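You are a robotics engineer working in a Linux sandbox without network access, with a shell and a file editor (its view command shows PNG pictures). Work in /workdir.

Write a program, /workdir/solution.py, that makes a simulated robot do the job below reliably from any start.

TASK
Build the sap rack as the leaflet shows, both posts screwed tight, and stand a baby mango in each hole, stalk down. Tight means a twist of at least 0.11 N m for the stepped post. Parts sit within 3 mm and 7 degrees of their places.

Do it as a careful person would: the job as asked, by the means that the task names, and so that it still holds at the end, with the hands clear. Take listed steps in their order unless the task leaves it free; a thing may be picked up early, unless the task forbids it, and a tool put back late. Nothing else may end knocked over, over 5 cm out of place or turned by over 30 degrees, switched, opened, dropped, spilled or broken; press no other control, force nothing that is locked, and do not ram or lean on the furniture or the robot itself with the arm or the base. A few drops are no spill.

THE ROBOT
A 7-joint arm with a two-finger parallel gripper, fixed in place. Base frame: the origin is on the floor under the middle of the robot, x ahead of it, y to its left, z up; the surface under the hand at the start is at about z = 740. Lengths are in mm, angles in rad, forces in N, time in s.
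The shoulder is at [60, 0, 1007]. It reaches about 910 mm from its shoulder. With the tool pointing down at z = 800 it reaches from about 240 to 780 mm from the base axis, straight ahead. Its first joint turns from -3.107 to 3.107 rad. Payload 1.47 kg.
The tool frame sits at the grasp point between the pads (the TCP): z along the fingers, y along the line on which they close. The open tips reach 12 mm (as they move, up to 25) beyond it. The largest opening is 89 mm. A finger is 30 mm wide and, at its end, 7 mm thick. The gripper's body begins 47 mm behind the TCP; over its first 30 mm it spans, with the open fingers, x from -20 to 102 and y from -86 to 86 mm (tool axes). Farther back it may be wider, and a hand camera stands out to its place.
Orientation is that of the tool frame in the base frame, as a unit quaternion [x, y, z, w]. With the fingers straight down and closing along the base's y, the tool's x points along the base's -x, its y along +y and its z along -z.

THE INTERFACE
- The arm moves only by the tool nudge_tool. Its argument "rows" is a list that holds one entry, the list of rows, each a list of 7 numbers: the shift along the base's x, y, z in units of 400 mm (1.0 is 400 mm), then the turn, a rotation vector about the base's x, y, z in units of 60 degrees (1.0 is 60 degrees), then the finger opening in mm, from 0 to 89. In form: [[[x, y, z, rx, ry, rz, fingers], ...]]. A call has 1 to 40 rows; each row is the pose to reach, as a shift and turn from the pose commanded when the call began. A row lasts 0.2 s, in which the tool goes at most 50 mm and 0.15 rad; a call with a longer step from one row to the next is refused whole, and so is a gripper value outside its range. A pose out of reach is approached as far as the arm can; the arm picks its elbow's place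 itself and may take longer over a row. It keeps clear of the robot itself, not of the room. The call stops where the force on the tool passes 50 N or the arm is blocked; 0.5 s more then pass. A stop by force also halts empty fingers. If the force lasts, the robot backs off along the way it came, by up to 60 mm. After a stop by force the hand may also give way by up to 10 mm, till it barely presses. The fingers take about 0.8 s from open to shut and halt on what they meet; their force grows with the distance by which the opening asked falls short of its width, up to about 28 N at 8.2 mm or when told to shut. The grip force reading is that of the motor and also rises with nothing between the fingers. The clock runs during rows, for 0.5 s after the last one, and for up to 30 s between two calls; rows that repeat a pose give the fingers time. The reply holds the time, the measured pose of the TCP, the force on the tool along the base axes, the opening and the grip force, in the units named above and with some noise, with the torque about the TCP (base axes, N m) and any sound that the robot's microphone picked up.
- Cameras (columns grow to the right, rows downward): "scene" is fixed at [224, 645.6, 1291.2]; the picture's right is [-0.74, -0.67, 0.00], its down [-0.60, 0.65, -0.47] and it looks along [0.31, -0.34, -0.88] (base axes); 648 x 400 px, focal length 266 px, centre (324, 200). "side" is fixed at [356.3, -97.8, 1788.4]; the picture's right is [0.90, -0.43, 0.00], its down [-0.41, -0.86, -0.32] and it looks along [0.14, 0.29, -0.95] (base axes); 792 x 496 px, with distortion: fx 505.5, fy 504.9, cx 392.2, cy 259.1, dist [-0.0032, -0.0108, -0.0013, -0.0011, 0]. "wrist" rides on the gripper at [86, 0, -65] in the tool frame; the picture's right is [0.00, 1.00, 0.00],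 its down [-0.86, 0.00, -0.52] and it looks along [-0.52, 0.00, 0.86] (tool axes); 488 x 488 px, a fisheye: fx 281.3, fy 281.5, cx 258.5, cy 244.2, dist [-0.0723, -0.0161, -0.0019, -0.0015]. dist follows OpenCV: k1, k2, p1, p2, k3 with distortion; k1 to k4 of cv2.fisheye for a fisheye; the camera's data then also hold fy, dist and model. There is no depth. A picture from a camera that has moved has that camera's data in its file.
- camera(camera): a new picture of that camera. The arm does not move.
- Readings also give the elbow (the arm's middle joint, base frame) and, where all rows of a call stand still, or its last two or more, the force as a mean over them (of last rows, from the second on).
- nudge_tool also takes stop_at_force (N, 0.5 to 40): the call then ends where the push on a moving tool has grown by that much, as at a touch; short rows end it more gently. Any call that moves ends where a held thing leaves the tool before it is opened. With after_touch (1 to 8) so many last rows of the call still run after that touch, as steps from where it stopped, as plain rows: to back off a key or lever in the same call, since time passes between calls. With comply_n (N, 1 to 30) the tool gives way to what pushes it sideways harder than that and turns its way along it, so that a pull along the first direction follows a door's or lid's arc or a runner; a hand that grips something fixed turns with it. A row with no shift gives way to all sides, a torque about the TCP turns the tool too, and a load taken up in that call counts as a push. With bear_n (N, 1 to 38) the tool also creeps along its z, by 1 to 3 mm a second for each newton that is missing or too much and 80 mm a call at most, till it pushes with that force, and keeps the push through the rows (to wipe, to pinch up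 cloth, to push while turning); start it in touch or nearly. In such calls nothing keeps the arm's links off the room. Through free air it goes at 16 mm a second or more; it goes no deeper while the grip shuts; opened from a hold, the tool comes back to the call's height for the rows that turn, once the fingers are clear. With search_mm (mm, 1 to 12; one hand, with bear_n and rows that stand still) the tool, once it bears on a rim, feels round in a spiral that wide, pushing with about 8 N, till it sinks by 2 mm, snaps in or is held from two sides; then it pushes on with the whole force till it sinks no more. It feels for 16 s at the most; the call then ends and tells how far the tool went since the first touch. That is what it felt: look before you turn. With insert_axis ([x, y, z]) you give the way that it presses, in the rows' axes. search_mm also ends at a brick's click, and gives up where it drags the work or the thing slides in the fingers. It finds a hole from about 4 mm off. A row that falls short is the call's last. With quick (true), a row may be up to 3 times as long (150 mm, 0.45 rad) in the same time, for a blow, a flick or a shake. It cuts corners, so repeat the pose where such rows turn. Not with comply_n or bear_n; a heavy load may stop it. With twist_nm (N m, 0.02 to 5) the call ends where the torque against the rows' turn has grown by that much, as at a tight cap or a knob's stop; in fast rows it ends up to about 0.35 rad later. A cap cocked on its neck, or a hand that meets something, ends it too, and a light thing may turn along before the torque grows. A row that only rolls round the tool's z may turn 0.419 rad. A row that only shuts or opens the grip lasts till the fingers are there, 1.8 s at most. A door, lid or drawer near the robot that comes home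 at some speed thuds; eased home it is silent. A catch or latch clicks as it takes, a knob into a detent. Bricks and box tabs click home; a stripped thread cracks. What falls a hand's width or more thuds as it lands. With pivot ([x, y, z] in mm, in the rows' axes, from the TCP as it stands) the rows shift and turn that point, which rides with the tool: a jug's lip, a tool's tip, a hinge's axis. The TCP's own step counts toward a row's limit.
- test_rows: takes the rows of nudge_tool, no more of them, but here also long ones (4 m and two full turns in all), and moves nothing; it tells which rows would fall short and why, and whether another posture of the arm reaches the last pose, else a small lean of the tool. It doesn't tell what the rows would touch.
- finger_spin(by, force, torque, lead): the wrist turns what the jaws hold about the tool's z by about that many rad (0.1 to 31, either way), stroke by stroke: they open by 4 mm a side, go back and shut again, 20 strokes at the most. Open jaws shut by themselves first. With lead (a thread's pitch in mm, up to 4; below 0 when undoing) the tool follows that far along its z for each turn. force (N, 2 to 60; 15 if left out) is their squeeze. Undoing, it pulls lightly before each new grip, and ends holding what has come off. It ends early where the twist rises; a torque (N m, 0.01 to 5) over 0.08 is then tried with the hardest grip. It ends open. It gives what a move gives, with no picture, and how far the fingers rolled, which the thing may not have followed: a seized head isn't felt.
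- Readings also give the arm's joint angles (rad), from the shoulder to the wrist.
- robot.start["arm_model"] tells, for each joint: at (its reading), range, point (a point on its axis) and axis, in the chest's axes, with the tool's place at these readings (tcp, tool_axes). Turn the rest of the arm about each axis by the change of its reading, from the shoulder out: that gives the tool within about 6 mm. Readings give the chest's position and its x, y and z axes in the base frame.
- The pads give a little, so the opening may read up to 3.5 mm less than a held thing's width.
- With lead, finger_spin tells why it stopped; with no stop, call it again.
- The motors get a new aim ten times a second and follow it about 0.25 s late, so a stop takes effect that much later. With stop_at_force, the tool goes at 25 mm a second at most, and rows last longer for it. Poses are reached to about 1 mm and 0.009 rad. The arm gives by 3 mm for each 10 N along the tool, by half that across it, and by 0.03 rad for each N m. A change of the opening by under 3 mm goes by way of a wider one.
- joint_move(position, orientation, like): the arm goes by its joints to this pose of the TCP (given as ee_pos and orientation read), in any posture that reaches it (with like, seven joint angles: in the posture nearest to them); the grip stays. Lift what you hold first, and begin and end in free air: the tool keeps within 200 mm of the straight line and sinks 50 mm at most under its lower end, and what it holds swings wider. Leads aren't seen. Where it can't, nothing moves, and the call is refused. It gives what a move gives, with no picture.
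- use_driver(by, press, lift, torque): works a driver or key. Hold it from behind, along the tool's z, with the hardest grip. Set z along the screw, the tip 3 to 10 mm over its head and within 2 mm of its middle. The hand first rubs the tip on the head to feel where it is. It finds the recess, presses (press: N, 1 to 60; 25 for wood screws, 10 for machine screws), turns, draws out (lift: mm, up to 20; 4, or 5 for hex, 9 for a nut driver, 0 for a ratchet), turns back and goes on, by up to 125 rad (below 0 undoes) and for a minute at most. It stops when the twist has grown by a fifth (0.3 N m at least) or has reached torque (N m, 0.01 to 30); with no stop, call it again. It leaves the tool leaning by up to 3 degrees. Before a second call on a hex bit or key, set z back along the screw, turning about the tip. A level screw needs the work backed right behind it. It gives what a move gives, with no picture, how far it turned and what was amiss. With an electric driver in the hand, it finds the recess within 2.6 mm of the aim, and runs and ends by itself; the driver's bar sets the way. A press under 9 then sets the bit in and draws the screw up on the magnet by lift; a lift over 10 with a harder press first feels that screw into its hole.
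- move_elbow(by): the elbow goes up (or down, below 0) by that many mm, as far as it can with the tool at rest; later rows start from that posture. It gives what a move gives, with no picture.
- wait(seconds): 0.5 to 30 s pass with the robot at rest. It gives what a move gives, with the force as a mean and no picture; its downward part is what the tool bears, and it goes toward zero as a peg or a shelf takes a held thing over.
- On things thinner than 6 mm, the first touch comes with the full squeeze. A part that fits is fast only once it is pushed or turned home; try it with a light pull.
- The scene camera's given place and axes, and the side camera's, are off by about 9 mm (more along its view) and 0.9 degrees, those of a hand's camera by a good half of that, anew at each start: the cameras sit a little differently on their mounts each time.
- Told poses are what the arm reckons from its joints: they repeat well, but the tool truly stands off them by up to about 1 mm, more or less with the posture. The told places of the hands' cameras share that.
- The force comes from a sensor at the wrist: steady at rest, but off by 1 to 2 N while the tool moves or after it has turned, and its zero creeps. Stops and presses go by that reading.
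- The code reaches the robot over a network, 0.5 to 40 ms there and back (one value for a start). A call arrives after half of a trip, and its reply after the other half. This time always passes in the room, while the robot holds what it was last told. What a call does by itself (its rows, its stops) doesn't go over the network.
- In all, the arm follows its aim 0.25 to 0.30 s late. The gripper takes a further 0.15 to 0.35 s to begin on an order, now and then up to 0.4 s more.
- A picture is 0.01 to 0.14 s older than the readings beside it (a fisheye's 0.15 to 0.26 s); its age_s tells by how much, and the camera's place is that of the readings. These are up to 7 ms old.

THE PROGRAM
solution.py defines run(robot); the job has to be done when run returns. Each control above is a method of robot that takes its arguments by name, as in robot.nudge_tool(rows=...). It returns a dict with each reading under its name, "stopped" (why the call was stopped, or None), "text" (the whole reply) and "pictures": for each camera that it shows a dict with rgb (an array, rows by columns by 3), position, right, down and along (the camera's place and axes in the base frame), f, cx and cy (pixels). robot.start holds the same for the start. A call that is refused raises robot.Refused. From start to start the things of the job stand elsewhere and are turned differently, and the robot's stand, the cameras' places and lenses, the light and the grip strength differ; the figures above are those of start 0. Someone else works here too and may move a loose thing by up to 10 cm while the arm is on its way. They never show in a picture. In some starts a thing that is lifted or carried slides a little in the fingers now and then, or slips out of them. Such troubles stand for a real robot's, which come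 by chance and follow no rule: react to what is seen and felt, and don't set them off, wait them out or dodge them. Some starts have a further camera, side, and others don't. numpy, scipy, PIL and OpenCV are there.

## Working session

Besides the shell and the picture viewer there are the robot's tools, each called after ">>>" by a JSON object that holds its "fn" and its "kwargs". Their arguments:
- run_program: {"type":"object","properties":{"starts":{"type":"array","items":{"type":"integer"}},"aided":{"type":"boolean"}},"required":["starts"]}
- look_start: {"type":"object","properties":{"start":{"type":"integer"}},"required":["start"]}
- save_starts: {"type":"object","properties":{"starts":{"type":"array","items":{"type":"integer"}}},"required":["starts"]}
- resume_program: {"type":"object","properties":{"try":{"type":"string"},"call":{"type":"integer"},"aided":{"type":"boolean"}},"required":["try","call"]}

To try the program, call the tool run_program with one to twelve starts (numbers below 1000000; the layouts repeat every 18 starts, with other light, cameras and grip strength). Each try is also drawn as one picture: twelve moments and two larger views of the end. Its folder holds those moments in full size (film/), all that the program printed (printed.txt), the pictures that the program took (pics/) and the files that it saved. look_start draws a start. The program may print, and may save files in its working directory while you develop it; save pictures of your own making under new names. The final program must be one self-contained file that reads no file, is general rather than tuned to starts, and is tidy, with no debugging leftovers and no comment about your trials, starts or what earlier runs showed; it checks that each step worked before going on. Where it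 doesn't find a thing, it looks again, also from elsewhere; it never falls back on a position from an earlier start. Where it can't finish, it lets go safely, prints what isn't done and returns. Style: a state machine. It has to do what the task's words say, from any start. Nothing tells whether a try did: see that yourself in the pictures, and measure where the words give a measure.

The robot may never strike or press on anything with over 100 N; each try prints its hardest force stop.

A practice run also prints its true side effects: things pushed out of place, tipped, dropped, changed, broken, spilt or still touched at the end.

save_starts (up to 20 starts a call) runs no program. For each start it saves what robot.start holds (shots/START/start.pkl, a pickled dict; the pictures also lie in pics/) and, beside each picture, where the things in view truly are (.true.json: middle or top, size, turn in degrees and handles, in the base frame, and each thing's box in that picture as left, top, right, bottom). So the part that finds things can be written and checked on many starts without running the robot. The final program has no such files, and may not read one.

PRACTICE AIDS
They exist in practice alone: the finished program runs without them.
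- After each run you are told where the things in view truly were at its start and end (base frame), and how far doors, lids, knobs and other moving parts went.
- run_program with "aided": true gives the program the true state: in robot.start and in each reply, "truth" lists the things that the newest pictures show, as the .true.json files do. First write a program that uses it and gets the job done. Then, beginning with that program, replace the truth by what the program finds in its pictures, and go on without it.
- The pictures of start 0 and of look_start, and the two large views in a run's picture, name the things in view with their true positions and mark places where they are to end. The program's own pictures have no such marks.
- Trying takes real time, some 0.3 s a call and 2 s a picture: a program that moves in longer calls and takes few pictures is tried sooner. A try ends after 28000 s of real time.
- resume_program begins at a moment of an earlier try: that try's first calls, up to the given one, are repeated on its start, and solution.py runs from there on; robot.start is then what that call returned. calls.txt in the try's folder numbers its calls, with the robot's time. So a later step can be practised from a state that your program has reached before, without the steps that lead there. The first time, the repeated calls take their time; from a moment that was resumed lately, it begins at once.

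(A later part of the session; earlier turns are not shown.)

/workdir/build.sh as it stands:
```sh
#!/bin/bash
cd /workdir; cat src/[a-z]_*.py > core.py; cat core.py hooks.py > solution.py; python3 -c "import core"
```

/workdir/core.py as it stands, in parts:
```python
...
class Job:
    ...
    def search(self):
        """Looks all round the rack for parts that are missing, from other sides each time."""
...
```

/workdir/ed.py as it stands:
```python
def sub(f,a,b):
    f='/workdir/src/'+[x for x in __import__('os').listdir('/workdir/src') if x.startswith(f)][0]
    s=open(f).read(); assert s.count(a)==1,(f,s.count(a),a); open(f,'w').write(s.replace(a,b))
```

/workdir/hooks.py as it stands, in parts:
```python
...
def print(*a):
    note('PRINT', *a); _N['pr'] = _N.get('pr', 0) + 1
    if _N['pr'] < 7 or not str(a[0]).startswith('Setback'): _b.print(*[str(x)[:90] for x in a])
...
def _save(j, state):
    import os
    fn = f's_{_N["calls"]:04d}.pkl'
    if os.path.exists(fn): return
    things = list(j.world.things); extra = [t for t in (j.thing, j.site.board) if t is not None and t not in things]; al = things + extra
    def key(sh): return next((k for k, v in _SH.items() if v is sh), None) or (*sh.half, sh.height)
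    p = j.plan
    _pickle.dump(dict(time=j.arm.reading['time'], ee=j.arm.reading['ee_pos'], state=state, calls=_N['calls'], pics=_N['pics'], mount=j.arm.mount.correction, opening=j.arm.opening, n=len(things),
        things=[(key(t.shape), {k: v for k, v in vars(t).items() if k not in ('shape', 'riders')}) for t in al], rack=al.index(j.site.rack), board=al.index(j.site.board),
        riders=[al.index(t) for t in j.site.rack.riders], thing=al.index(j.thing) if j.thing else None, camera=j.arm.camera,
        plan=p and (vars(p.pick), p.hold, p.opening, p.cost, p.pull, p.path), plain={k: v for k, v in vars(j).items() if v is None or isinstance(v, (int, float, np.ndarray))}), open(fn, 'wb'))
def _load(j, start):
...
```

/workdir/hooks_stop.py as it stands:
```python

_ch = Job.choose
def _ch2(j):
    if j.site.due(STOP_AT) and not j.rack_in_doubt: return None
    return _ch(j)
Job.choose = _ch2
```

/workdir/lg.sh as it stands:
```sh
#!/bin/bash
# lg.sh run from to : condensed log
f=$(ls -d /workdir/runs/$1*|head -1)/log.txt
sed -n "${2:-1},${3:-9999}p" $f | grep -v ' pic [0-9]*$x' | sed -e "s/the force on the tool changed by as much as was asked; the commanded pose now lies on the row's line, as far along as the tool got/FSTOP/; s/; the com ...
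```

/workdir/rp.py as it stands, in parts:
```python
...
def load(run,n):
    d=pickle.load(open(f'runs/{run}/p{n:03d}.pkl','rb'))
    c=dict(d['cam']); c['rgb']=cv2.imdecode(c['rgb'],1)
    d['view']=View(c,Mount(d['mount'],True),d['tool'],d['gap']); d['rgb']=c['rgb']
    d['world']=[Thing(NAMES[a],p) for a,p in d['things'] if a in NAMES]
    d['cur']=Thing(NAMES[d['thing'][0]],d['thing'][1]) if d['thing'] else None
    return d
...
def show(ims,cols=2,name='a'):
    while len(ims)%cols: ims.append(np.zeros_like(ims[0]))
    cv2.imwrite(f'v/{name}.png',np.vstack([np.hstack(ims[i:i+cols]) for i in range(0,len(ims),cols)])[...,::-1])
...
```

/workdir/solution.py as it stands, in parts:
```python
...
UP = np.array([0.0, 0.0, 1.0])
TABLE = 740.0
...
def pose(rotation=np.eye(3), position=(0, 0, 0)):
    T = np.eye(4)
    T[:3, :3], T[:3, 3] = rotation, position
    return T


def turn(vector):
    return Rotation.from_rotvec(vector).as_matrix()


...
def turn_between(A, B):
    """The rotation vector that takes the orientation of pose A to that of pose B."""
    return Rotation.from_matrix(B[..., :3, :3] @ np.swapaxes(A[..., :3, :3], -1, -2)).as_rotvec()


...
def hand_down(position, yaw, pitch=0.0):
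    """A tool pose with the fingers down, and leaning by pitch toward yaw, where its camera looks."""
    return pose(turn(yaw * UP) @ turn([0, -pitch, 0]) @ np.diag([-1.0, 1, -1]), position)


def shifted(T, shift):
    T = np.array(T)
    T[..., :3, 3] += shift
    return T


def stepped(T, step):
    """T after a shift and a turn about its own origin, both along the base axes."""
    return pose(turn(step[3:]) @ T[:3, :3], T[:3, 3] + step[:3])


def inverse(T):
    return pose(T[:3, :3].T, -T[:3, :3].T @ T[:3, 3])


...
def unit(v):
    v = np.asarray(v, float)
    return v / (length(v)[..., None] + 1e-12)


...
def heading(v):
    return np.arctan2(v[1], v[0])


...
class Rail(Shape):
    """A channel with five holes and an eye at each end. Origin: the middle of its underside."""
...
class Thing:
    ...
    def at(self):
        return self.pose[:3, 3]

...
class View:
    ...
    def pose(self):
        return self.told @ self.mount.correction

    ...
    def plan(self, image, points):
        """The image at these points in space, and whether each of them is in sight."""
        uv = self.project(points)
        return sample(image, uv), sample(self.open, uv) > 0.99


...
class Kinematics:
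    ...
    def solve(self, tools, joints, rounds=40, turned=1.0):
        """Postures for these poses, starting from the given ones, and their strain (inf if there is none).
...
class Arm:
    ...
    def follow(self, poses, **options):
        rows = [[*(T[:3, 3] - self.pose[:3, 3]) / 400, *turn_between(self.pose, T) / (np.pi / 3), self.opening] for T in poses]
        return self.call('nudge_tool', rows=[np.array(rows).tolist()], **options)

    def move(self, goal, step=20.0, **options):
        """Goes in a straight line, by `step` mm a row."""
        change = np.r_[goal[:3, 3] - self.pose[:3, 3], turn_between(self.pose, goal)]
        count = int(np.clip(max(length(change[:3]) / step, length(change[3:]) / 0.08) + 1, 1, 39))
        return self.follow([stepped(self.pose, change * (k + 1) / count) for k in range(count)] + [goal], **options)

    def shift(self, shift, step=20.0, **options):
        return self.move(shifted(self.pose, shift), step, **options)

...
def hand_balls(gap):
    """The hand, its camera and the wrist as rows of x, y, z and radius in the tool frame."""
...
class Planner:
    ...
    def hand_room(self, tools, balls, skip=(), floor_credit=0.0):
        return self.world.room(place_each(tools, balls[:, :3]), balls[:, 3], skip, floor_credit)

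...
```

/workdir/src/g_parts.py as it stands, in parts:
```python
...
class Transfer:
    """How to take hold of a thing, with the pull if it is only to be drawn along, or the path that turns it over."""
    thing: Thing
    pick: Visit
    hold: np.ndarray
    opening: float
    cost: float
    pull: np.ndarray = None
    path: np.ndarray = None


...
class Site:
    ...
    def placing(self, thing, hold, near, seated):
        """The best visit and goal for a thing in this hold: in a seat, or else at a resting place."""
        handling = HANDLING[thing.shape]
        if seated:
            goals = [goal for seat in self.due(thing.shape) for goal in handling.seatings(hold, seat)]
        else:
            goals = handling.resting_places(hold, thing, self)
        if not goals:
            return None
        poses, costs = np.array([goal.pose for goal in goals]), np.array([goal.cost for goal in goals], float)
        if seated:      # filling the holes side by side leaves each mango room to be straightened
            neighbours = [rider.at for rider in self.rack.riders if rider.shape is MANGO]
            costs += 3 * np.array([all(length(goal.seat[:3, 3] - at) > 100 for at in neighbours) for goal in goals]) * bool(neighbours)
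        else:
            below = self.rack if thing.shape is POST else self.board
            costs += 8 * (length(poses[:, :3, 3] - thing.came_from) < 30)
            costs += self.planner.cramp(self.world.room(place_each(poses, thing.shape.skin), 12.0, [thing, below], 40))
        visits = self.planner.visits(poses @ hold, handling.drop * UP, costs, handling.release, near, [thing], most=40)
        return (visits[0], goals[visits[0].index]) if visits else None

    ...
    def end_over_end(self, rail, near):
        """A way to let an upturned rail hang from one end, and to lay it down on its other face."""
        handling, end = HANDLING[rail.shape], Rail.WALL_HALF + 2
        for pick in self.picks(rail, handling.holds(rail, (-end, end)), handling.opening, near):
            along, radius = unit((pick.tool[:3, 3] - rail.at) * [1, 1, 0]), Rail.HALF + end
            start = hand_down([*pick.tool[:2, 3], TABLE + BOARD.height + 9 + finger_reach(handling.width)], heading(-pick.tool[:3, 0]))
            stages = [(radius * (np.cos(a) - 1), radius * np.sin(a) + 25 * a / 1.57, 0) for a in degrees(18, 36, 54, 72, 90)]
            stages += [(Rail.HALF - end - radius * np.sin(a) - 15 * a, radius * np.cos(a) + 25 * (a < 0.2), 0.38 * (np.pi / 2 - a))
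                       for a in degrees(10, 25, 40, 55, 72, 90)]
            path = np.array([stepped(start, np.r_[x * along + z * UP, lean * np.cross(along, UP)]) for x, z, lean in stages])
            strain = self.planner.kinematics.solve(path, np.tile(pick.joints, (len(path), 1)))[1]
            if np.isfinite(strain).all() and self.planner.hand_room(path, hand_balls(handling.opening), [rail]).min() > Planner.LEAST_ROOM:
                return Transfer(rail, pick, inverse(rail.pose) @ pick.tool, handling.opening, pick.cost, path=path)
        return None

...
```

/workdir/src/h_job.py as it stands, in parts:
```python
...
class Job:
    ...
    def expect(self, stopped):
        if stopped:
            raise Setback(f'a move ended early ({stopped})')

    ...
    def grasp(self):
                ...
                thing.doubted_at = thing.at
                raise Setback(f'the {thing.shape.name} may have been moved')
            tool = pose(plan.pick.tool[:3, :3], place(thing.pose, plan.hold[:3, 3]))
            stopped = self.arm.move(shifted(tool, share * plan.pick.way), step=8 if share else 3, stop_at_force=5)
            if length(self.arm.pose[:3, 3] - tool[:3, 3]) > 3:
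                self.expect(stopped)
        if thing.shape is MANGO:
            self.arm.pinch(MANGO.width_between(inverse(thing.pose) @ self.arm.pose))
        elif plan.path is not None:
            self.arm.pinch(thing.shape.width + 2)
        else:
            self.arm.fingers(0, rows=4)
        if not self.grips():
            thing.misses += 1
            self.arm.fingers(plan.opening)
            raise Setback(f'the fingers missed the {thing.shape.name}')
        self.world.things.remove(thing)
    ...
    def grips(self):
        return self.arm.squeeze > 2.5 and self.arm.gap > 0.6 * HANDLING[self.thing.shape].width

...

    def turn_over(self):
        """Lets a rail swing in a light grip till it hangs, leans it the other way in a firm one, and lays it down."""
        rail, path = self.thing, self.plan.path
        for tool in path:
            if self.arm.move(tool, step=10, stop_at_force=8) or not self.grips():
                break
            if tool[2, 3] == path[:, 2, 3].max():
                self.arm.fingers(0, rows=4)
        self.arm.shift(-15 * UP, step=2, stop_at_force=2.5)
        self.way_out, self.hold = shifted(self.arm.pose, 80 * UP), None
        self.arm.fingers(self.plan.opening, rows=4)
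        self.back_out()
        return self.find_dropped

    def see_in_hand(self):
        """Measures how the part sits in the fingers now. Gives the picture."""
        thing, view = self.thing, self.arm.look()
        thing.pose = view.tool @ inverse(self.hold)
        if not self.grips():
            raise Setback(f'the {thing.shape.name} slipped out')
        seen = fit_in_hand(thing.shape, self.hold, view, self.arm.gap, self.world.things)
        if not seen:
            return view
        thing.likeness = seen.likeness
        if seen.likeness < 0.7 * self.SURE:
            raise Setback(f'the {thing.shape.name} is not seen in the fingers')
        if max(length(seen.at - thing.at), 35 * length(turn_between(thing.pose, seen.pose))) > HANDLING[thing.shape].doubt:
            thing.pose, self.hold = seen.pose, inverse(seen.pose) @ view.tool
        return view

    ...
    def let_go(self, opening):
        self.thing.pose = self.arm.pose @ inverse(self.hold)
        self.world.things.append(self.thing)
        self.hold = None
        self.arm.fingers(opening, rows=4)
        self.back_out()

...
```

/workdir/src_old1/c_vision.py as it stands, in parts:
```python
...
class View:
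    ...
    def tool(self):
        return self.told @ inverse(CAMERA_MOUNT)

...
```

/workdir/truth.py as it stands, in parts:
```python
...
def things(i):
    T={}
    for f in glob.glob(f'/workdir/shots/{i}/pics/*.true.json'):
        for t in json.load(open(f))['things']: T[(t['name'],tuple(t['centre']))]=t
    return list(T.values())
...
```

```bash
cd /workdir; W=170 ./lg.sh 030 1 140 | grep -v ' pic '
```

```text
RESUMED /workdir/runs/029_start551823/s_0262.pkl
== choose after #262
== locate after #262
 #263 nudge_ t561 [ 470.2 -135.7 971.1] F[ 0.4 0.5 -0.5] g88.8/0.0 
 #264 joint_ t562 [ 415.7 -125.3 963.1] F[-0.1 0.4 -0.2] g88.8/0.0 dq0.12 J[-0.3 -0.1 -0.1 2.1 0.2 1.3 0.6] 
 #267 joint_ t565 [442.9 -25.8 963. ] F[-0.1 0.7 -0.5] g88.8/0.1 dq0.04 J[-0. -0.1 0.1 2.1 -0.1 1.4 -0.5] 
 >locate t rail [381.4 -62.3 767.8] y89.1 e-0.1 lk0.97 | err [ 0.4 -0.3 -1.2] true y-91 t171
 plan cost 19.2 slant 180 roll -9 cam True pull None
== grasp after #269
 #270 nudge_ t569 [442.9 -25.9 963.1] F[ 0. 0.5 -0.3] g67.5/0.0 
 #271 joint_ t571 [358.7 -61.7 910.1] F[-0.3 -0.2 0.1] g67.5/0.1 dq0.01 J[-0.4 -0.7 0.2 2.8 0.2 0.8 1.2] 
 #274 nudge_ t576 [366.8 -62.1 855.4] F[ 0.6 -0.3 0. ] g67.5/0.1 sf5 
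 #277 nudge_ t582 [378.9 -62.3 787.4] F[-0.1 0. -0.2] g67.5/0.0 sf5 
 #278 nudge_ t584 [378.8 -62.3 787.5] F[-0.3 -0. 0.2] g56.0/28.3 
 #279 nudge_ t586 [377. -62.3 800.8] F[-0.1 0. -1.4] g56.0/27.5 sf4.5 
 #280 nudge_ t588 [358.3 -62.2 910.8] F[-0.2 -0.1 -0.9] g56.0/27.5 
 >grasp t rail [381.4 -62.3 767.8] y89.1 e-0.1 lk0.97 | err [ 20.4 -0.3 -125.2] true y-91 t171
== carry after #280
 >see_in_hand t rail [361. -61.9 890.8] y89.1 e0.2 lk0.91 | err [ 0. 0.1 -1.2] true y-91 t171
 inhand [-0.3 0.5 11.1] [ 0.3 -0.3 0.1]
 #283 joint_ t590 [335.9 -61. 886.3] F[-0.2 0.2 -1.1] g56.0/28.1 dq0.01 J[-0.4 -0.6 0.2 2.8 0.1 0.9 1.3] 
 >see_in_hand t rail [335.2 -60.9 867. ] y90.2 e0.1 lk0.91 | err [-0.8 0.1 -2. ] true y-90 t179
 inhand [-0.1 0.3 11.1] [ 0. -0.3 -0. ]
 #286 nudge_ t592 [336. -59.4 887.2] F[ 0. -0.4 -1.2] g56.0/27.3 
 goal [335.2 -60.2 766. ] p tray [460.4 -62.2 754.1] y-90.3 e-0.0 lk0.77 | err [-0.6 -0.2 -1.9] true y-90 t0
== set_down after #286
 #287 nudge_ t597 [334.9 -60.8 795. ] F[-0.3 0.1 -0.9] g56.0/27.7 sf4 
 #288 nudge_ t598 [335.6 -59.8 785.2] F[ 0. 0.1 -1. ] g56.0/27.7 sf4 
 #289 nudge_ t599 [335.9 -59.6 783.7] F[-0.2 -0.2 0.7] g56.0/27.6 sf2.5 stopped in row 3: FSTOP 
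 #290 nudge_ t601 [335.9 -59.6 783.7] F[ 0. -0.2 0.2] g67.5/0.2 
 #291 nudge_ t603 [334.9 -59.6 887.3] F[ 0.2 -0.1 0. ] g67.5/0.0 
== locate after #291
 #292 nudge_ t604 [334.9 -59.6 887.3] F[ 0.2 -0. -0. ] g88.5/0.1 
 #293 joint_ t606 [335.4 -74.8 972.6] F[ 0.4 -0.2 -0.3] g88.5/0.1 dq0.02 J[-0.3 -0.7 0. 2.6 0. 1.2 1.3] 
 #296 joint_ t610 [409. -59.6 959.2] F[0.8 0.6 0. ] g88.5/0.0 dq0.01 J[-0.1 -0.1 -0. 2.2 -0. 1.4 -0.1] 
 >locate t rail [336.2 -59.8 763.9] y89.8 e-0.0 lk0.98 | err [ 0.2 -0.8 -1.1] true y-90 t180
 plan cost 14.8 slant 180 roll -0 cam False pull None
== grasp after #298
 #299 nudge_ t613 [408.8 -59.6 959.3] F[ 0.4 0.7 -0.1] g67.5/0.2 
 #300 joint_ t614 [ 334.8 -246.3 901. ] F[ 0.8 -0.4 0.1] g67.5/0.0 dq0.03 J[-0.7 -0.3 -0.1 2.5 -0. 0.9 0.9] 
 #303 nudge_ t618 [ 335.3 -245.5 845.7] F[-0.4 0.1 0. ] g67.5/0.0 sf5 
 #306 nudge_ t625 [ 335.6 -245.8 775.8] F[-0.2 0.3 -0.3] g67.5/0.0 sf5 
 #307 nudge_ t627 [ 335.7 -245.7 776.9] F[-0.2 0.2 0.1] g56.0/12.0 
 >grasp t rail [336.1 -59.8 763.8] y89.8 e0.0 lk0.98 | err [ 0.1 -0.8 -1.2] true y-90 t180
== turn_over after #308
 #309 nudge_ t634 [ 334.8 -225.5 908.6] F[ 0.3 0.1 -1.2] g56.0/11.7 sf8 
 #310 nudge_ t640 [ 336.2 -168.2 1028.9] F[ 0.2 -0.4 0.1] g56.0/11.7 sf8 
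 #311 nudge_ t646 [ 336.2 -76.2 1124.6] F[-0.1 0. -1. ] g56.0/11.4 sf8 
 #312 nudge_ t652 [ 335.9 37.3 1186.9] F[-0.2 0.1 -1.3] g56.0/11.3 sf8 
 #313 nudge_ t658 [ 337.4 164.1 1213.1] F[-0.4 0.4 -1. ] g56.0/11.7 sf8 
 #314 nudge_ t660 [ 337.4 164. 1212.8] F[-0.2 0.1 -1.1] g56.0/26.9 
 #315 nudge_ t676 [ 335.3 -210.1 1207.1] F[-0.5 -0.2 -0.3] g56.0/27.0 sf8 
 #316 nudge_ t679 [ 335.8 -148.7 1178.9] F[0. 0.6 0.5] g56.0/27.0 sf8 stopped in row 9: FSTOP 
 #317 nudge_ t680 [ 335.4 -148.7 1178.9] F[0.2 0.1 0.5] g56.0/26.6 sf2.5 stopped in row 3: FSTOP 
 #318 nudge_ t682 [ 335.4 -148.7 1178.9] F[ 0.3 -0.1 0.2] g68.3/0.1 {'heard': 'thud'}
 #319 nudge_ t684 [ 335.7 -149.1 1258.7] F[ 0. -0.2 0. ] g68.3/0.1 
== find_dropped after #319
 #320 nudge_ t686 [ 335.7 -149.1 1258.7] F[ 0.1 -0.1 0.1] g88.8/0.0 
 #321 joint_ t687 [ 335.8 -144. 970.9] F[ 0.3 0.5 -0.2] g88.8/0.0 dq0.02 J[-0.6 -0.4 -0. 2.4 0.2 1.3 0.8] 
 #324 joint_ t690 [357.2 -59.8 987.3] F[ 0.4 0.7 -0.2] g88.8/0.0 dq0.00 J[-0.2 -0.6 0. 2.5 -0. 1.2 -0.2] 
 #327 joint_ t694 [335.5 24.2 970.9] F[-0.1 0.2 -0.8] g88.8/0.2 dq0.01 J[ 0.3 -0.6 -0. 2.6 -0.3 1.3 -1.2] 
 mount [-2.5 7. -1.5] [-0.8 -0.6 -0.2]
 p tray [460.9 -62.9 754.5] y-90.2 e-0.0 lk0.92 | err [-0.1 -0.9 -1.5] true y-90 t0
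 e rail [590.1 -60.4 763.1] y90.0 e-0.1 lk0.00 | err [ 0.1 -0.4 -1.9] true y-90 t0
 eaflet [783.2 18.4 873.3] y-95.5 e0.0 lk0.94
 slab [655.9 616.9 740. ] y-2.3 e-0.0 lk0.59
 mango [577.5 277.8 768.3] y-82.9 e7.7 lk0.98 | err [ 0.5 -0.2 -2.7] true y-82 t6
 mango [ 367.9 -403.5 771.6] y-102.6 e0.4 lk0.98 | err [-0.1 -0.5 0.6] true y-102 t6
 mango [457.4 327.9 767.5] y3.7 e7.6 lk0.99 | err [ 0.4 0.9 -3.5] true y5 t6
 mango [347.2 263.5 769.1] y82.4 e3.5 lk0.95 | err [ 2.2 -0.5 -2.9] true y82 t8
 mango [ 567.9 -399.7 771.5] y97.2 e11.6 lk0.89 | err [-0.1 -1.7 0.5] true y95 t6
 d post [ 460.1 -270.9 801.4] y-146.3 e90.0 lk0.96 | err [ 0.1 -0.9 -1.6] true y42 t0
 d post [461.7 145.1 801.5] y-146.3 e90.0 lk0.61 | err [ 0.7 -0.9 -1.5] true y7 t0
 t rail [330. 82.1 781.8] y91.3 e6.7 lk0.95 | err [ 0. 0.1 -1.2] true y91 t7
 cpu 48s
== choose after #329
== locate after #329
 #330 nudge_ t725 [336. 24.5 971. ] F[ 0.2 0.5 -0.3] g88.8/0.1 
 #331 joint_ t727 [329.4 97.6 972.7] F[ 0.5 0. -0.4] g88.8/0.1 dq0.01 J[ 0.4 -0.7 -0. 2.6 -0. 1.2 -1.2] 
 #334 joint_ t730 [403.8 83. 959.8] F[ 0.5 0.9 -0.2] g88.8/0.2 dq0.01 J[ 0.2 -0.1 0. 2.2 0.1 1.4 0.2] 
 >locate t rail [329.8 82.2 781.7] y91.2 e6.7 lk0.92 | err [-0.2 0.2 -1.3] true y91 t7
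 plan cost 4.6 slant 0 roll 1 cam False pull None
== grasp after #336
 #337 nudge_ t734 [403.6 83. 959.7] F[ 0.6 1. -0.2] g68.0/0.1 
 #338 joint_ t736 [330.6 80.4 918.8] F[-0.4 0.7 -0.7] g68.0/0.1 dq0.00 J[-0. -0.6 0.2 2.7 0.3 1. 1.6] 
 #341 nudge_ t740 [330.5 80.6 862.8] F[ 0.1 -0.5 -0.1] g68.0/0.1 sf5 
 #344 nudge_ t746 [330.1 80.9 794.3] F[ 0.2 0.1 -0.3] g68.0/0.0 sf5 
 #345 nudge_ t748 [330. 80.8 794.5] F[0. 0.1 0.3] g56.0/27.7 
 #346 nudge_ t750 [330.8 81.4 807.9] F[ 0.2 -0.1 -1.3] g56.0/27.9 sf4.5 
 #347 nudge_ t753 [330.8 80.6 919.5] F[ 0.2 -0.1 -1.2] g56.0/28.6 
 >grasp t rail [329.9 82.3 781.7] y91.2 e6.7 lk0.92 | err [ -0.1 0.3 -126.3] true y91 t7
== carry after #347
 >see_in_hand t rail [329.9 82.2 906.4] y91.2 e6.8 lk0.99 | err [-0.1 0.2 -1.6] true y91 t7
 inhand [-0.2 0.3 21.9] [ 0.7 -0.1 0.2]
 #350 joint_ t756 [461. -62.6 904.6] F[-0.1 -0.4 -1.2] g56.0/27.8 dq0.01 J[-0.2 -0.1 0. 2.4 -0. 0.9 1.4] 
 >see_in_hand t rail [460.7 -62.1 891.2] y89.9 e-0.0 lk1.00 | err [-0.3 -0.1 -1.8] true y90 t0
 inhand [-0.7 0.2 22.4] [ 0.7 -0.1 0.2]
 #353 nudge_ t759 [462. -63.7 904.8] F[-0.1 -0.1 -1. ] g56.0/27.5 
 goal [460.9 -62.9 772.5] p tray [460.9 -62.9 754.5] y-90.2 e-0.0 lk0.92 | err [-0.1 -0.9 -1.5] true y-90 t0
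== slip_on after #353
 #354 nudge_ t761 [460.5 -64.3 887.8] F[ 0.2 0. -1.1] g56.0/27.7 sf4 
 #355 nudge_ t762 [461.2 -62.9 877.3] F[-0.1 -0.1 -0.9] g56.0/27.8 sf4 
 #356 nudge_ t765 [462. -63.3 851.8] F[-0.2 0.2 -1.1] g56.0/27.4 sf2.5 stopped in row 14: FSTOP 
 #357 nudge_ t768 [461.9 -62.8 840.6] F[ 0.1 0.3 -1.1] g56.0/27.9 sf5 stopped in row 10: FSTOP 
 #358 nudge_ t769 [462.5 -63.3 845.1] F[-0.6 3.5 -2.5] g56.0/27.7 
 #359 nudge_ t770 [463.1 -63.4 842.6] F[ 0.2 1.3 -1. ] g56.0/27.6 sf5 stopped in row 4: FSTOP 
 #360 nudge_ t772 [459.3 -63.2 847.5] F[ 1.3 4. -2.4] g56.0/27.6 
 #361 nudge_ t780 [460.4 -63.8 794.4] F[0.4 1.4 0.1] g56.0/27.8 sf5 stopped in row 37: FSTOP 
 #362 nudge_ t782 [460.4 -63.8 794.4] F[ 0.2 0.4 -0.1] g67.5/0.0 
 #363 nudge_ t784 [461.7 -64. 905.1] F[ 0.1 0. -0.2] g67.5/0.2 
== check after #363
 #364 nudge_ t786 [461.7 -64. 905. ] F[ 0.1 -0.1 -0.2] g88.5/0.1 
 #365 joint_ t787 [ 467.8 -200.6 909.7] F[-0.4 0. 0. ] g88.5/0.0 dq0.13 J[-0.3 0. -0.1 2.2 0. 0.9 1.6] 
 #368 joint_ t790 [461.4 102.5 910.1] F[-0.2 0.2 0.1] g88.5/0.0 dq0.05 J[ 0. -0.1 0.2 2.3 0. 0.9 1.8] 
 >check t rail [460.3 -63. 781.3] y-90.3 e-0.0 lk0.89 | err [ 0.3 0. -1.7] true y90 t0
 >rack p tray [460.3 -63. 754.3] y-90.3 e-0.0 lk0.90 | err [-0.7 -1. -1.7] true y-90 t0 local [-0. 0. 26.] [-0. -0.]
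END 370 calls 75 pics 0 setbacks cpu 56
```

View /workdir/runs/030_start551823/film.png

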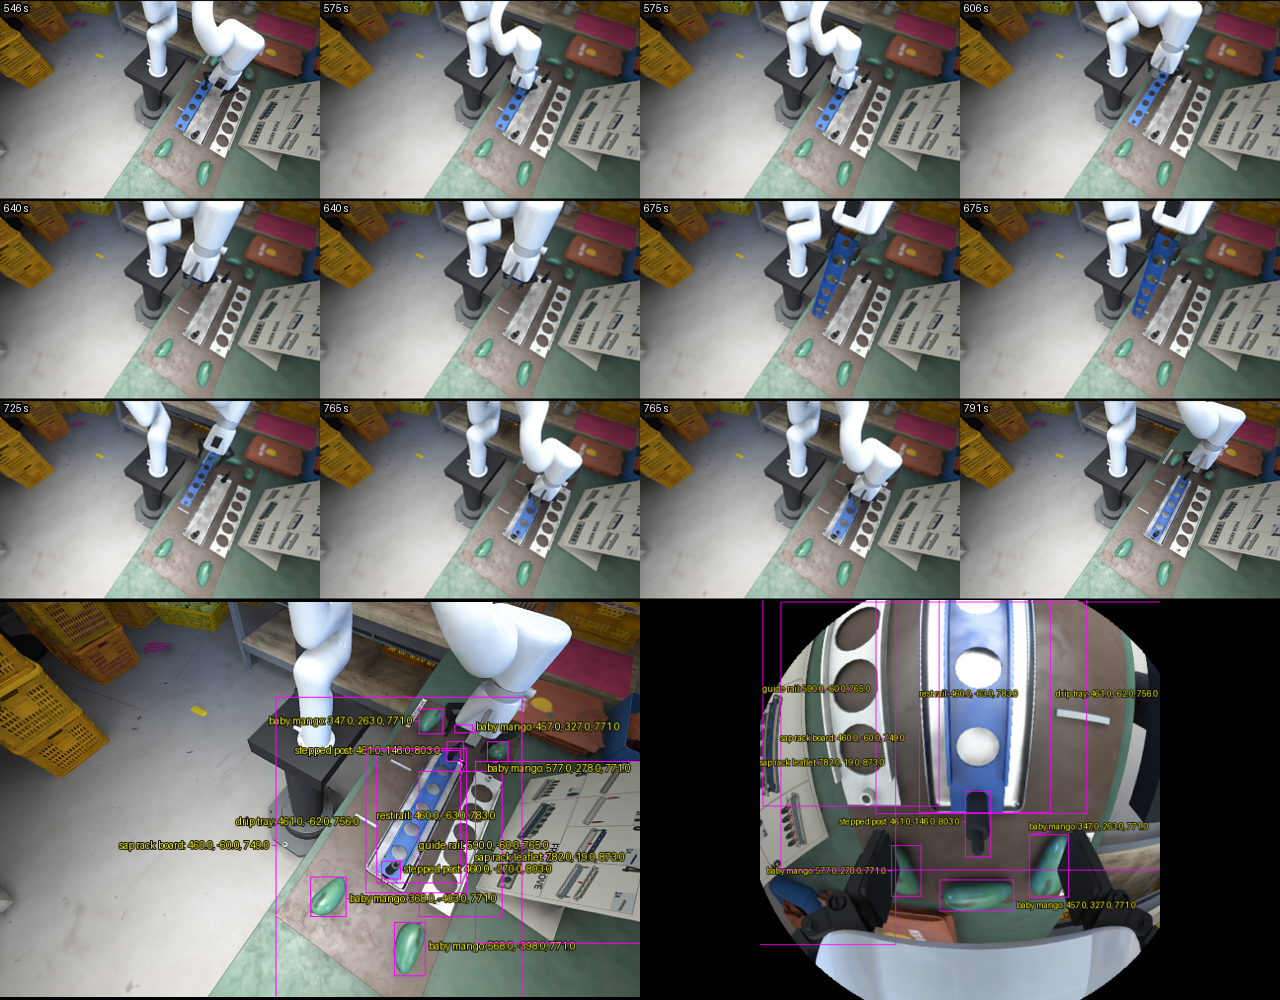

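```bash
cd /workdir; cat > e7.py <<'E'
from ed import sub
import re
s=open('src/g_parts.py').read()
a=s.index("            along, radius = unit((pick.tool"); b=s.index("        return None\n\n    def blocker")
s=s[:a]+'''            along, radius = unit((pick.tool[:3, 3] - rail.at) * [1, 1, 0]), Rail.HALF + end
            level = hand_down([*rail.at[:2], TABLE + 45], heading(-pick.tool[:3, 0]))
            hung, laid = shifted(level, (radius + 15) * UP - Rail.HALF * along), shifted(level, -end * along)
            leaning = stepped(hung, np.r_[(2 * Rail.HALF + 45) * along, 0.4 * np.cross(along, UP)])
            path = np.vstack([quarter_circle(hung, pick.tool)[:-1:5], quarter_circle(leaning, laid)[::5]])
            strain = self.planner.kinematics.solve(path, np.tile(pick.joints, (len(path), 1)))[1]
            if np.isfinite(strain).all() and self.planner.hand_room(path, hand_balls(handling.opening), [rail]).min() > Planner.LEAST_ROOM:
                return Transfer(rail, pick, inverse(rail.pose) @ pick.tool, handling.opening, pick.cost, stages=(hung, leaning, laid))
'''+s[b:]
open('src/g_parts.py','w').write(s)
sub('g', "    path: np.ndarray = None\n", "    stages: tuple = None\n")
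sub('g', "or the path that turns it over.", "or the stages of turning it over.")
sub('a', '''def inverse(T):''', '''def quarter_circle(top, foot):
    """Poses that set out level from one pose and come straight down to another."""
    change = np.r_[foot[:3, 3] - top[:3, 3], turn_between(top, foot)]
    return np.array([stepped(top, change * np.where(np.arange(6) == 2, 1 - np.cos(a), np.sin(a))) for a in np.linspace(0, np.pi / 2, 36)])


def inverse(T):''')
s=open('src/h_job.py').read()
a=s.index("    def turn_over(self):"); b=s.index("    def see_in_hand(self):")
s=s[:a]+'''    def turn_over(self):
        """Lets an upturned rail swing in the fingers till it hangs, stands it on its free end and lays it down the other way."""
        hung, leaning, laid = self.plan.stages
        self.expect(self.arm.follow(quarter_circle(hung, self.arm.pose)[::-1], stop_at_force=8))
        self.expect(self.arm.move(leaning, step=15))
        self.arm.shift(-70 * UP, step=2, stop_at_force=2.5)
        for _ in range(5):
            if self.grips() and self.arm.pose[2, 3] > laid[2, 3] + 40:
                self.arm.follow(quarter_circle(self.arm.pose, laid), stop_at_force=12)
        self.way_out = shifted(self.arm.pose, 80 * UP)
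        self.arm.shift(-25 * UP, step=1.5, stop_at_force=2.5)
        self.let_go(self.plan.opening)
        self.world.things.remove(self.thing)
        return self.find_dropped

'''+s[b:]
s=s.replace("plan.path is not None","plan.stages")
open('src/h_job.py','w').write(s)
E
python3 e7.py; sed -i 's/p.pull, p.path)/p.pull, p.stages)/' hooks.py; ./build.sh; (cat hooks_stop.py; echo "STOP_AT = GUIDE") >> solution.py; ls runs/030*/s_*
```

```text
runs/030_start551823/s_0262.pkl
runs/030_start551823/s_0280.pkl
runs/030_start551823/s_0291.pkl
runs/030_start551823/s_0329.pkl
runs/030_start551823/s_0347.pkl
```

```bash
cd /workdir; cat > e7.py <<'E'
from ed import sub
sub('h','''        self.let_go(self.plan.opening)
        self.world.things.remove(self.thing)
        return self.find_dropped
''','''        self.hold = self.hold @ pose(turn([0, np.pi, 0]), 25 * UP)
        self.let_go(self.plan.opening)
        return self.locate
''')
E
python3 e7.py; ./build.sh; (cat hooks_stop.py; echo "STOP_AT = GUIDE") >> solution.py
```

```text
(no output)
```

>>> {"fn": "resume_program", "kwargs": {"try": "030_start551823", "call": 291, "aided": true}}

```text
start 551823: the program ran to its end; ended at 1109 s after 181 calls; force stops 0; side effects: none; picture: runs/031_start551823/film.png
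truly, at the start (base frame, mm): rest rail middle [345.0, -60.0, 765.0], turned -90.0 degrees; guide rail middle [590.0, -60.0, 765.0], turned -90.0 degrees; baby mango middle [577.0, 278.0, 771.0], turned -82.0 degrees; baby mango middle [457.0, 327.0, 771.0], turned 5.0 degrees; baby mango middle [347.0, 263.0, 771.0], turned 82.0 degrees; baby mango middle [568.0, -398.0, 771.0], turned 95.0 degrees; baby mango middle [368.0, -403.0, 771.0], turned -102.0 degrees; stepped post middle [286.0, 151.0, 799.0], turned 5.0 degrees; stepped post middle [482.0, -479.0, 799.0], turned -50.0 degrees
truly, at the end (base frame, mm): rest rail middle [428.0, -55.0, 785.0], turned 90.0 degrees; guide rail middle [590.0, -60.0, 765.0], turned -90.0 degrees; baby mango middle [577.0, 278.0, 771.0], turned -82.0 degrees; baby mango middle [457.0, 327.0, 771.0], turned 5.0 degrees; baby mango middle [347.0, 263.0, 771.0], turned 82.0 degrees; baby mango middle [568.0, -398.0, 771.0], turned 95.0 degrees; baby mango middle [368.0, -403.0, 771.0], turned -102.0 degrees; stepped post middle [461.0, 146.0, 803.0], turned 7.0 degrees; stepped post middle [460.0, -270.0, 803.0], turned 42.0 degrees; drip tray middle [461.0, -62.0, 756.0], turned -90.0 degrees; sap rack board middle [460.0, -60.0, 749.0], turned -90.0 degrees
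Setback: a move ended early (the held thing left the tool; the commanded pose is now the m
Not done. Still to be put in place: rest rail, guide rail, baby mango, baby mango, baby mango, baby mango, baby mango
```

```bash
cd /workdir; W=150 ./lg.sh 031 1 140 | grep -v ' pic ' | sed -n 5,60p
```

```text
 #296 joint_ t610 [408.6 -59.6 959.1] F[0.2 0.9 0. ] g88.5/0.2 dq0.01 J[-0.1 -0.1 -0. 2.2 -0. 1.4 -0.1] 
 >locate t rail [336.1 -59.7 763.7] y89.8 e-0.0 lk0.98 | err [ 0.1 -0.7 -1.3] true y-90 t180
 plan cost 14.8 slant 180 roll -0 cam False pull None
== grasp after #298
 #299 nudge_ t613 [408.7 -59.7 959. ] F[ 0.3 0.7 -0.1] g67.5/0.0 
 #300 joint_ t615 [ 334.9 -245.9 901.7] F[0.3 0. 0.3] g67.5/0.1 dq0.03 J[-0.7 -0.3 -0.1 2.5 -0. 0.9 0.9] 
 #303 nudge_ t619 [ 335.2 -246.1 845.4] F[0.1 0. 0. ] g67.5/0.1 sf5 
 #306 nudge_ t626 [ 334.8 -245.5 776.2] F[-0.1 0.1 -0.2] g67.5/0.0 sf5 
 #307 nudge_ t627 [ 334.8 -245.4 776.2] F[-0.1 -0.1 -0. ] g56.0/12.3 
 >grasp t rail [336. -59.7 763.6] y89.8 e0.0 lk0.98 | err [ 0. -0.7 -1.4] true y-90 t180
== turn_over after #308
 #309 nudge_ t656 [ 337. 164.2 1209.4] F[-0.6 0.2 -0.9] g56.0/11.4 sf8 
 #310 nudge_ t663 [ 334.1 -328.6 1210.8] F[-0.3 0.4 -0.2] g56.0/11.7 
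 #311 nudge_ t668 [ 334.6 -329.1 1171.6] F[-0.1 0. 0.2] g56.0/11.8 sf2.5 stopped in row 23: FSTOP 
 #312 nudge_ t695 [337.4 126.6 786.6] F[-1. 1.4 4.6] g56.0/12.2 sf12 
 #313 nudge_ t696 [337.5 126.6 786.6] F[-0.2 0.4 1.2] g56.0/11.7 sf2.5 stopped in row 2: FSTOP 
 #314 nudge_ t698 [337.5 126.5 786.7] F[0.1 0.2 0.2] g67.5/0.0 
 #315 nudge_ t700 [336.7 126.7 866.3] F[ 0.3 -0.2 -0.1] g67.5/0.1 
== locate after #315
 #316 nudge_ t702 [336.7 126.7 866.4] F[ 0.3 -0.1 -0.3] g88.8/0.0 
 #317 joint_ t703 [329.2 -71.5 963.9] F[-0.1 -0.5 0. ] g88.8/0.1 dq0.01 J[-0.6 -0.7 0.3 2.6 0.2 1.2 1.6] 
 #320 joint_ t707 [400.2 -95.7 950.2] F[ 0.5 0.8 -0.3] g88.8/0.1 dq0.06 J[-0.4 -0.1 0.1 2.2 0.1 1.4 0.2] 
 >locate t rail [336.7 -42.4 763.3] y-90.3 e-0.1 lk0.92 | err [-0.3 -0.4 -1.7] true y90 t0
 plan cost 5.0 slant 0 roll -0 cam True pull None
== grasp after #322
 #323 nudge_ t710 [399.8 -95.3 949.5] F[ 0.6 0.9 -0.4] g67.5/0.1 
 #324 joint_ t712 [336.5 -42.1 900.6] F[0.5 0.1 0. ] g67.5/0.0 dq0.01 J[-0.4 -0.6 0.2 2.8 0.1 1. 1.3] 
 #327 nudge_ t716 [336.2 -43. 845.1] F[0. 0. 0.3] g67.5/0.0 sf5 
 #330 nudge_ t723 [336.4 -42.1 775.7] F[-0.2 0.5 0.1] g67.5/0.1 sf5 
 #331 nudge_ t725 [336.5 -42.1 775.8] F[-0.2 0.4 0.2] g56.0/28.2 
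 #332 nudge_ t726 [336. -42.1 789.5] F[ 0.6 0. -1.1] g56.0/27.8 sf4.5 
 #333 nudge_ t729 [336.7 -42.8 900.8] F[ 0.2 -0.1 -0.9] g56.0/27.5 
 >grasp t rail [336.7 -42.5 763.2] y-90.3 e-0.1 lk0.92 | err [ -0.3 0.5 -126.8] true y90 t0
== carry after #333
 >see_in_hand t rail [336.5 -42.9 888.2] y-90.3 e-0.2 lk1.00 | err [-0.5 0.1 -1.8] true y90 t0
 inhand [ 0.2 0.1 21.3] [-0.3 0.1 0.3]
 #336 joint_ t732 [460.7 -62.1 903.4] F[ 0.4 -0.3 0.3] g0.0/21.9 dq0.01 J[-0.3 -0.1 0.1 2.4 0. 0.9 1.4] the held thing left the tool 
PRINT Setback: a move ended early (the held thing left the tool).
== recover after #336
 #337 nudge_ t734 [460.6 -62.1 903.4] F[ 0.5 -0.2 0.2] g0.0/21.9 
== find_dropped after #337
 #338 nudge_ t735 [460.6 -62.1 903.3] F[ 0.5 -0.1 0.2] g88.8/0.0 
 #339 joint_ t737 [450.4 -80.9 986.8] F[ 0.6 -0.5 0.1] g88.8/0.1 dq0.01 J[-0.2 -0.2 0. 2.2 0. 1.1 1.9] 
 #342 joint_ t741 [545.2 -62. 971.1] F[0.6 0.6 0. ] g88.8/0.0 dq0.04 J[-0.2 0.3 0.1 1.6 -0. 1.5 -0.1] 
 #345 joint_ t744 [460. 22.1 971.2] F[ 0. -0.2 0. ] g88.8/0.0 dq0.01 J[ 0.2 -0.2 0. 2.2 -0.3 1.2 -1.2] 
 mount [-2.5 7. -1.5] [-0.8 -0.6 -0.2]
 p tray [460.7 -62.5 754.3] y-90.3 e-0.0 lk0.71 | err [-0.3 -0.5 -1.7] true y-90 t0
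 e rail [590.1 -60.4 763.1] y90.0 e-0.1 lk0.00 | err [ 0.1 -0.4 -1.9] true y-90 t0
 eaflet [783.2 18.4 873.3] y-95.5 e0.0 lk0.94 | err [ 1.2 -0.6 0.3] true y-96 t0
 slab [655.9 616.9 740. ] y-2.3 e-0.0 lk0.59
 mango [577.5 277.8 768.3] y-82.9 e7.7 lk0.98 | err [ 0.5 -0.2 -2.7] true y-82 t6
 mango [ 367.9 -403.5 771.6] y-102.6 e0.4 lk0.98 | err [-0.1 -0.5 0.6] true y-102 t6
 mango [457.4 327.9 767.5] y3.7 e7.6 lk0.99 | err [ 0.4 0.9 -3.5] true y5 t6
 mango [347.2 263.5 769.1] y82.4 e3.5 lk0.95 | err [ 0.2 0.5 -1.9] true y82 t6
 mango [ 567.9 -399.7 771.5] y97.2 e11.6 lk0.89 | err [-0.1 -1.7 0.5] true y95 t6
 d post [ 459.8 -270.5 801.3] y-117.8 e90.0 lk0.96 | err [-0.2 -0.5 -1.7] true y42 t0
```

```bash
cd /workdir; grep -n "pic" runs/031_start551823/log.txt | sed -n 9,16p; cat > t51.py <<'E'
from rp import *
import re
L=open('runs/031_start551823/log.txt').read().split('\n'); i=[k for k,l in enumerate(L) if 'find_dropped' in l][0]
ns=[int(m.group(1)) for x in L[i:i+12] for m in [re.search(r'pic (\d+)',x)] if m]; print(ns)
D=[load('031_start551823',n) for n in ns]; print([t for t in D[-1]['truth'] if t['name']=='rest rail'])
show([d['rgb'] for d in D],3)
E
python3 t51.py
```

```text
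47:  #335 pic 69
57:  #341 pic 70
59:  #344 pic 71
61:  #347 pic 72
77:  #350 pic 73
79:  #353 pic 74
81:  #356 pic 75
83:  #359 pic 76
[70, 71, 72]
[{'name': 'rest rail', 'centre': [428.0, -55.0, 785.0], 'size': [448.0, 56.0, 18.0], 'yaw': 90.0, 'tilt': 59, 'foot_top_z': [756.0, 814.0]}]
```

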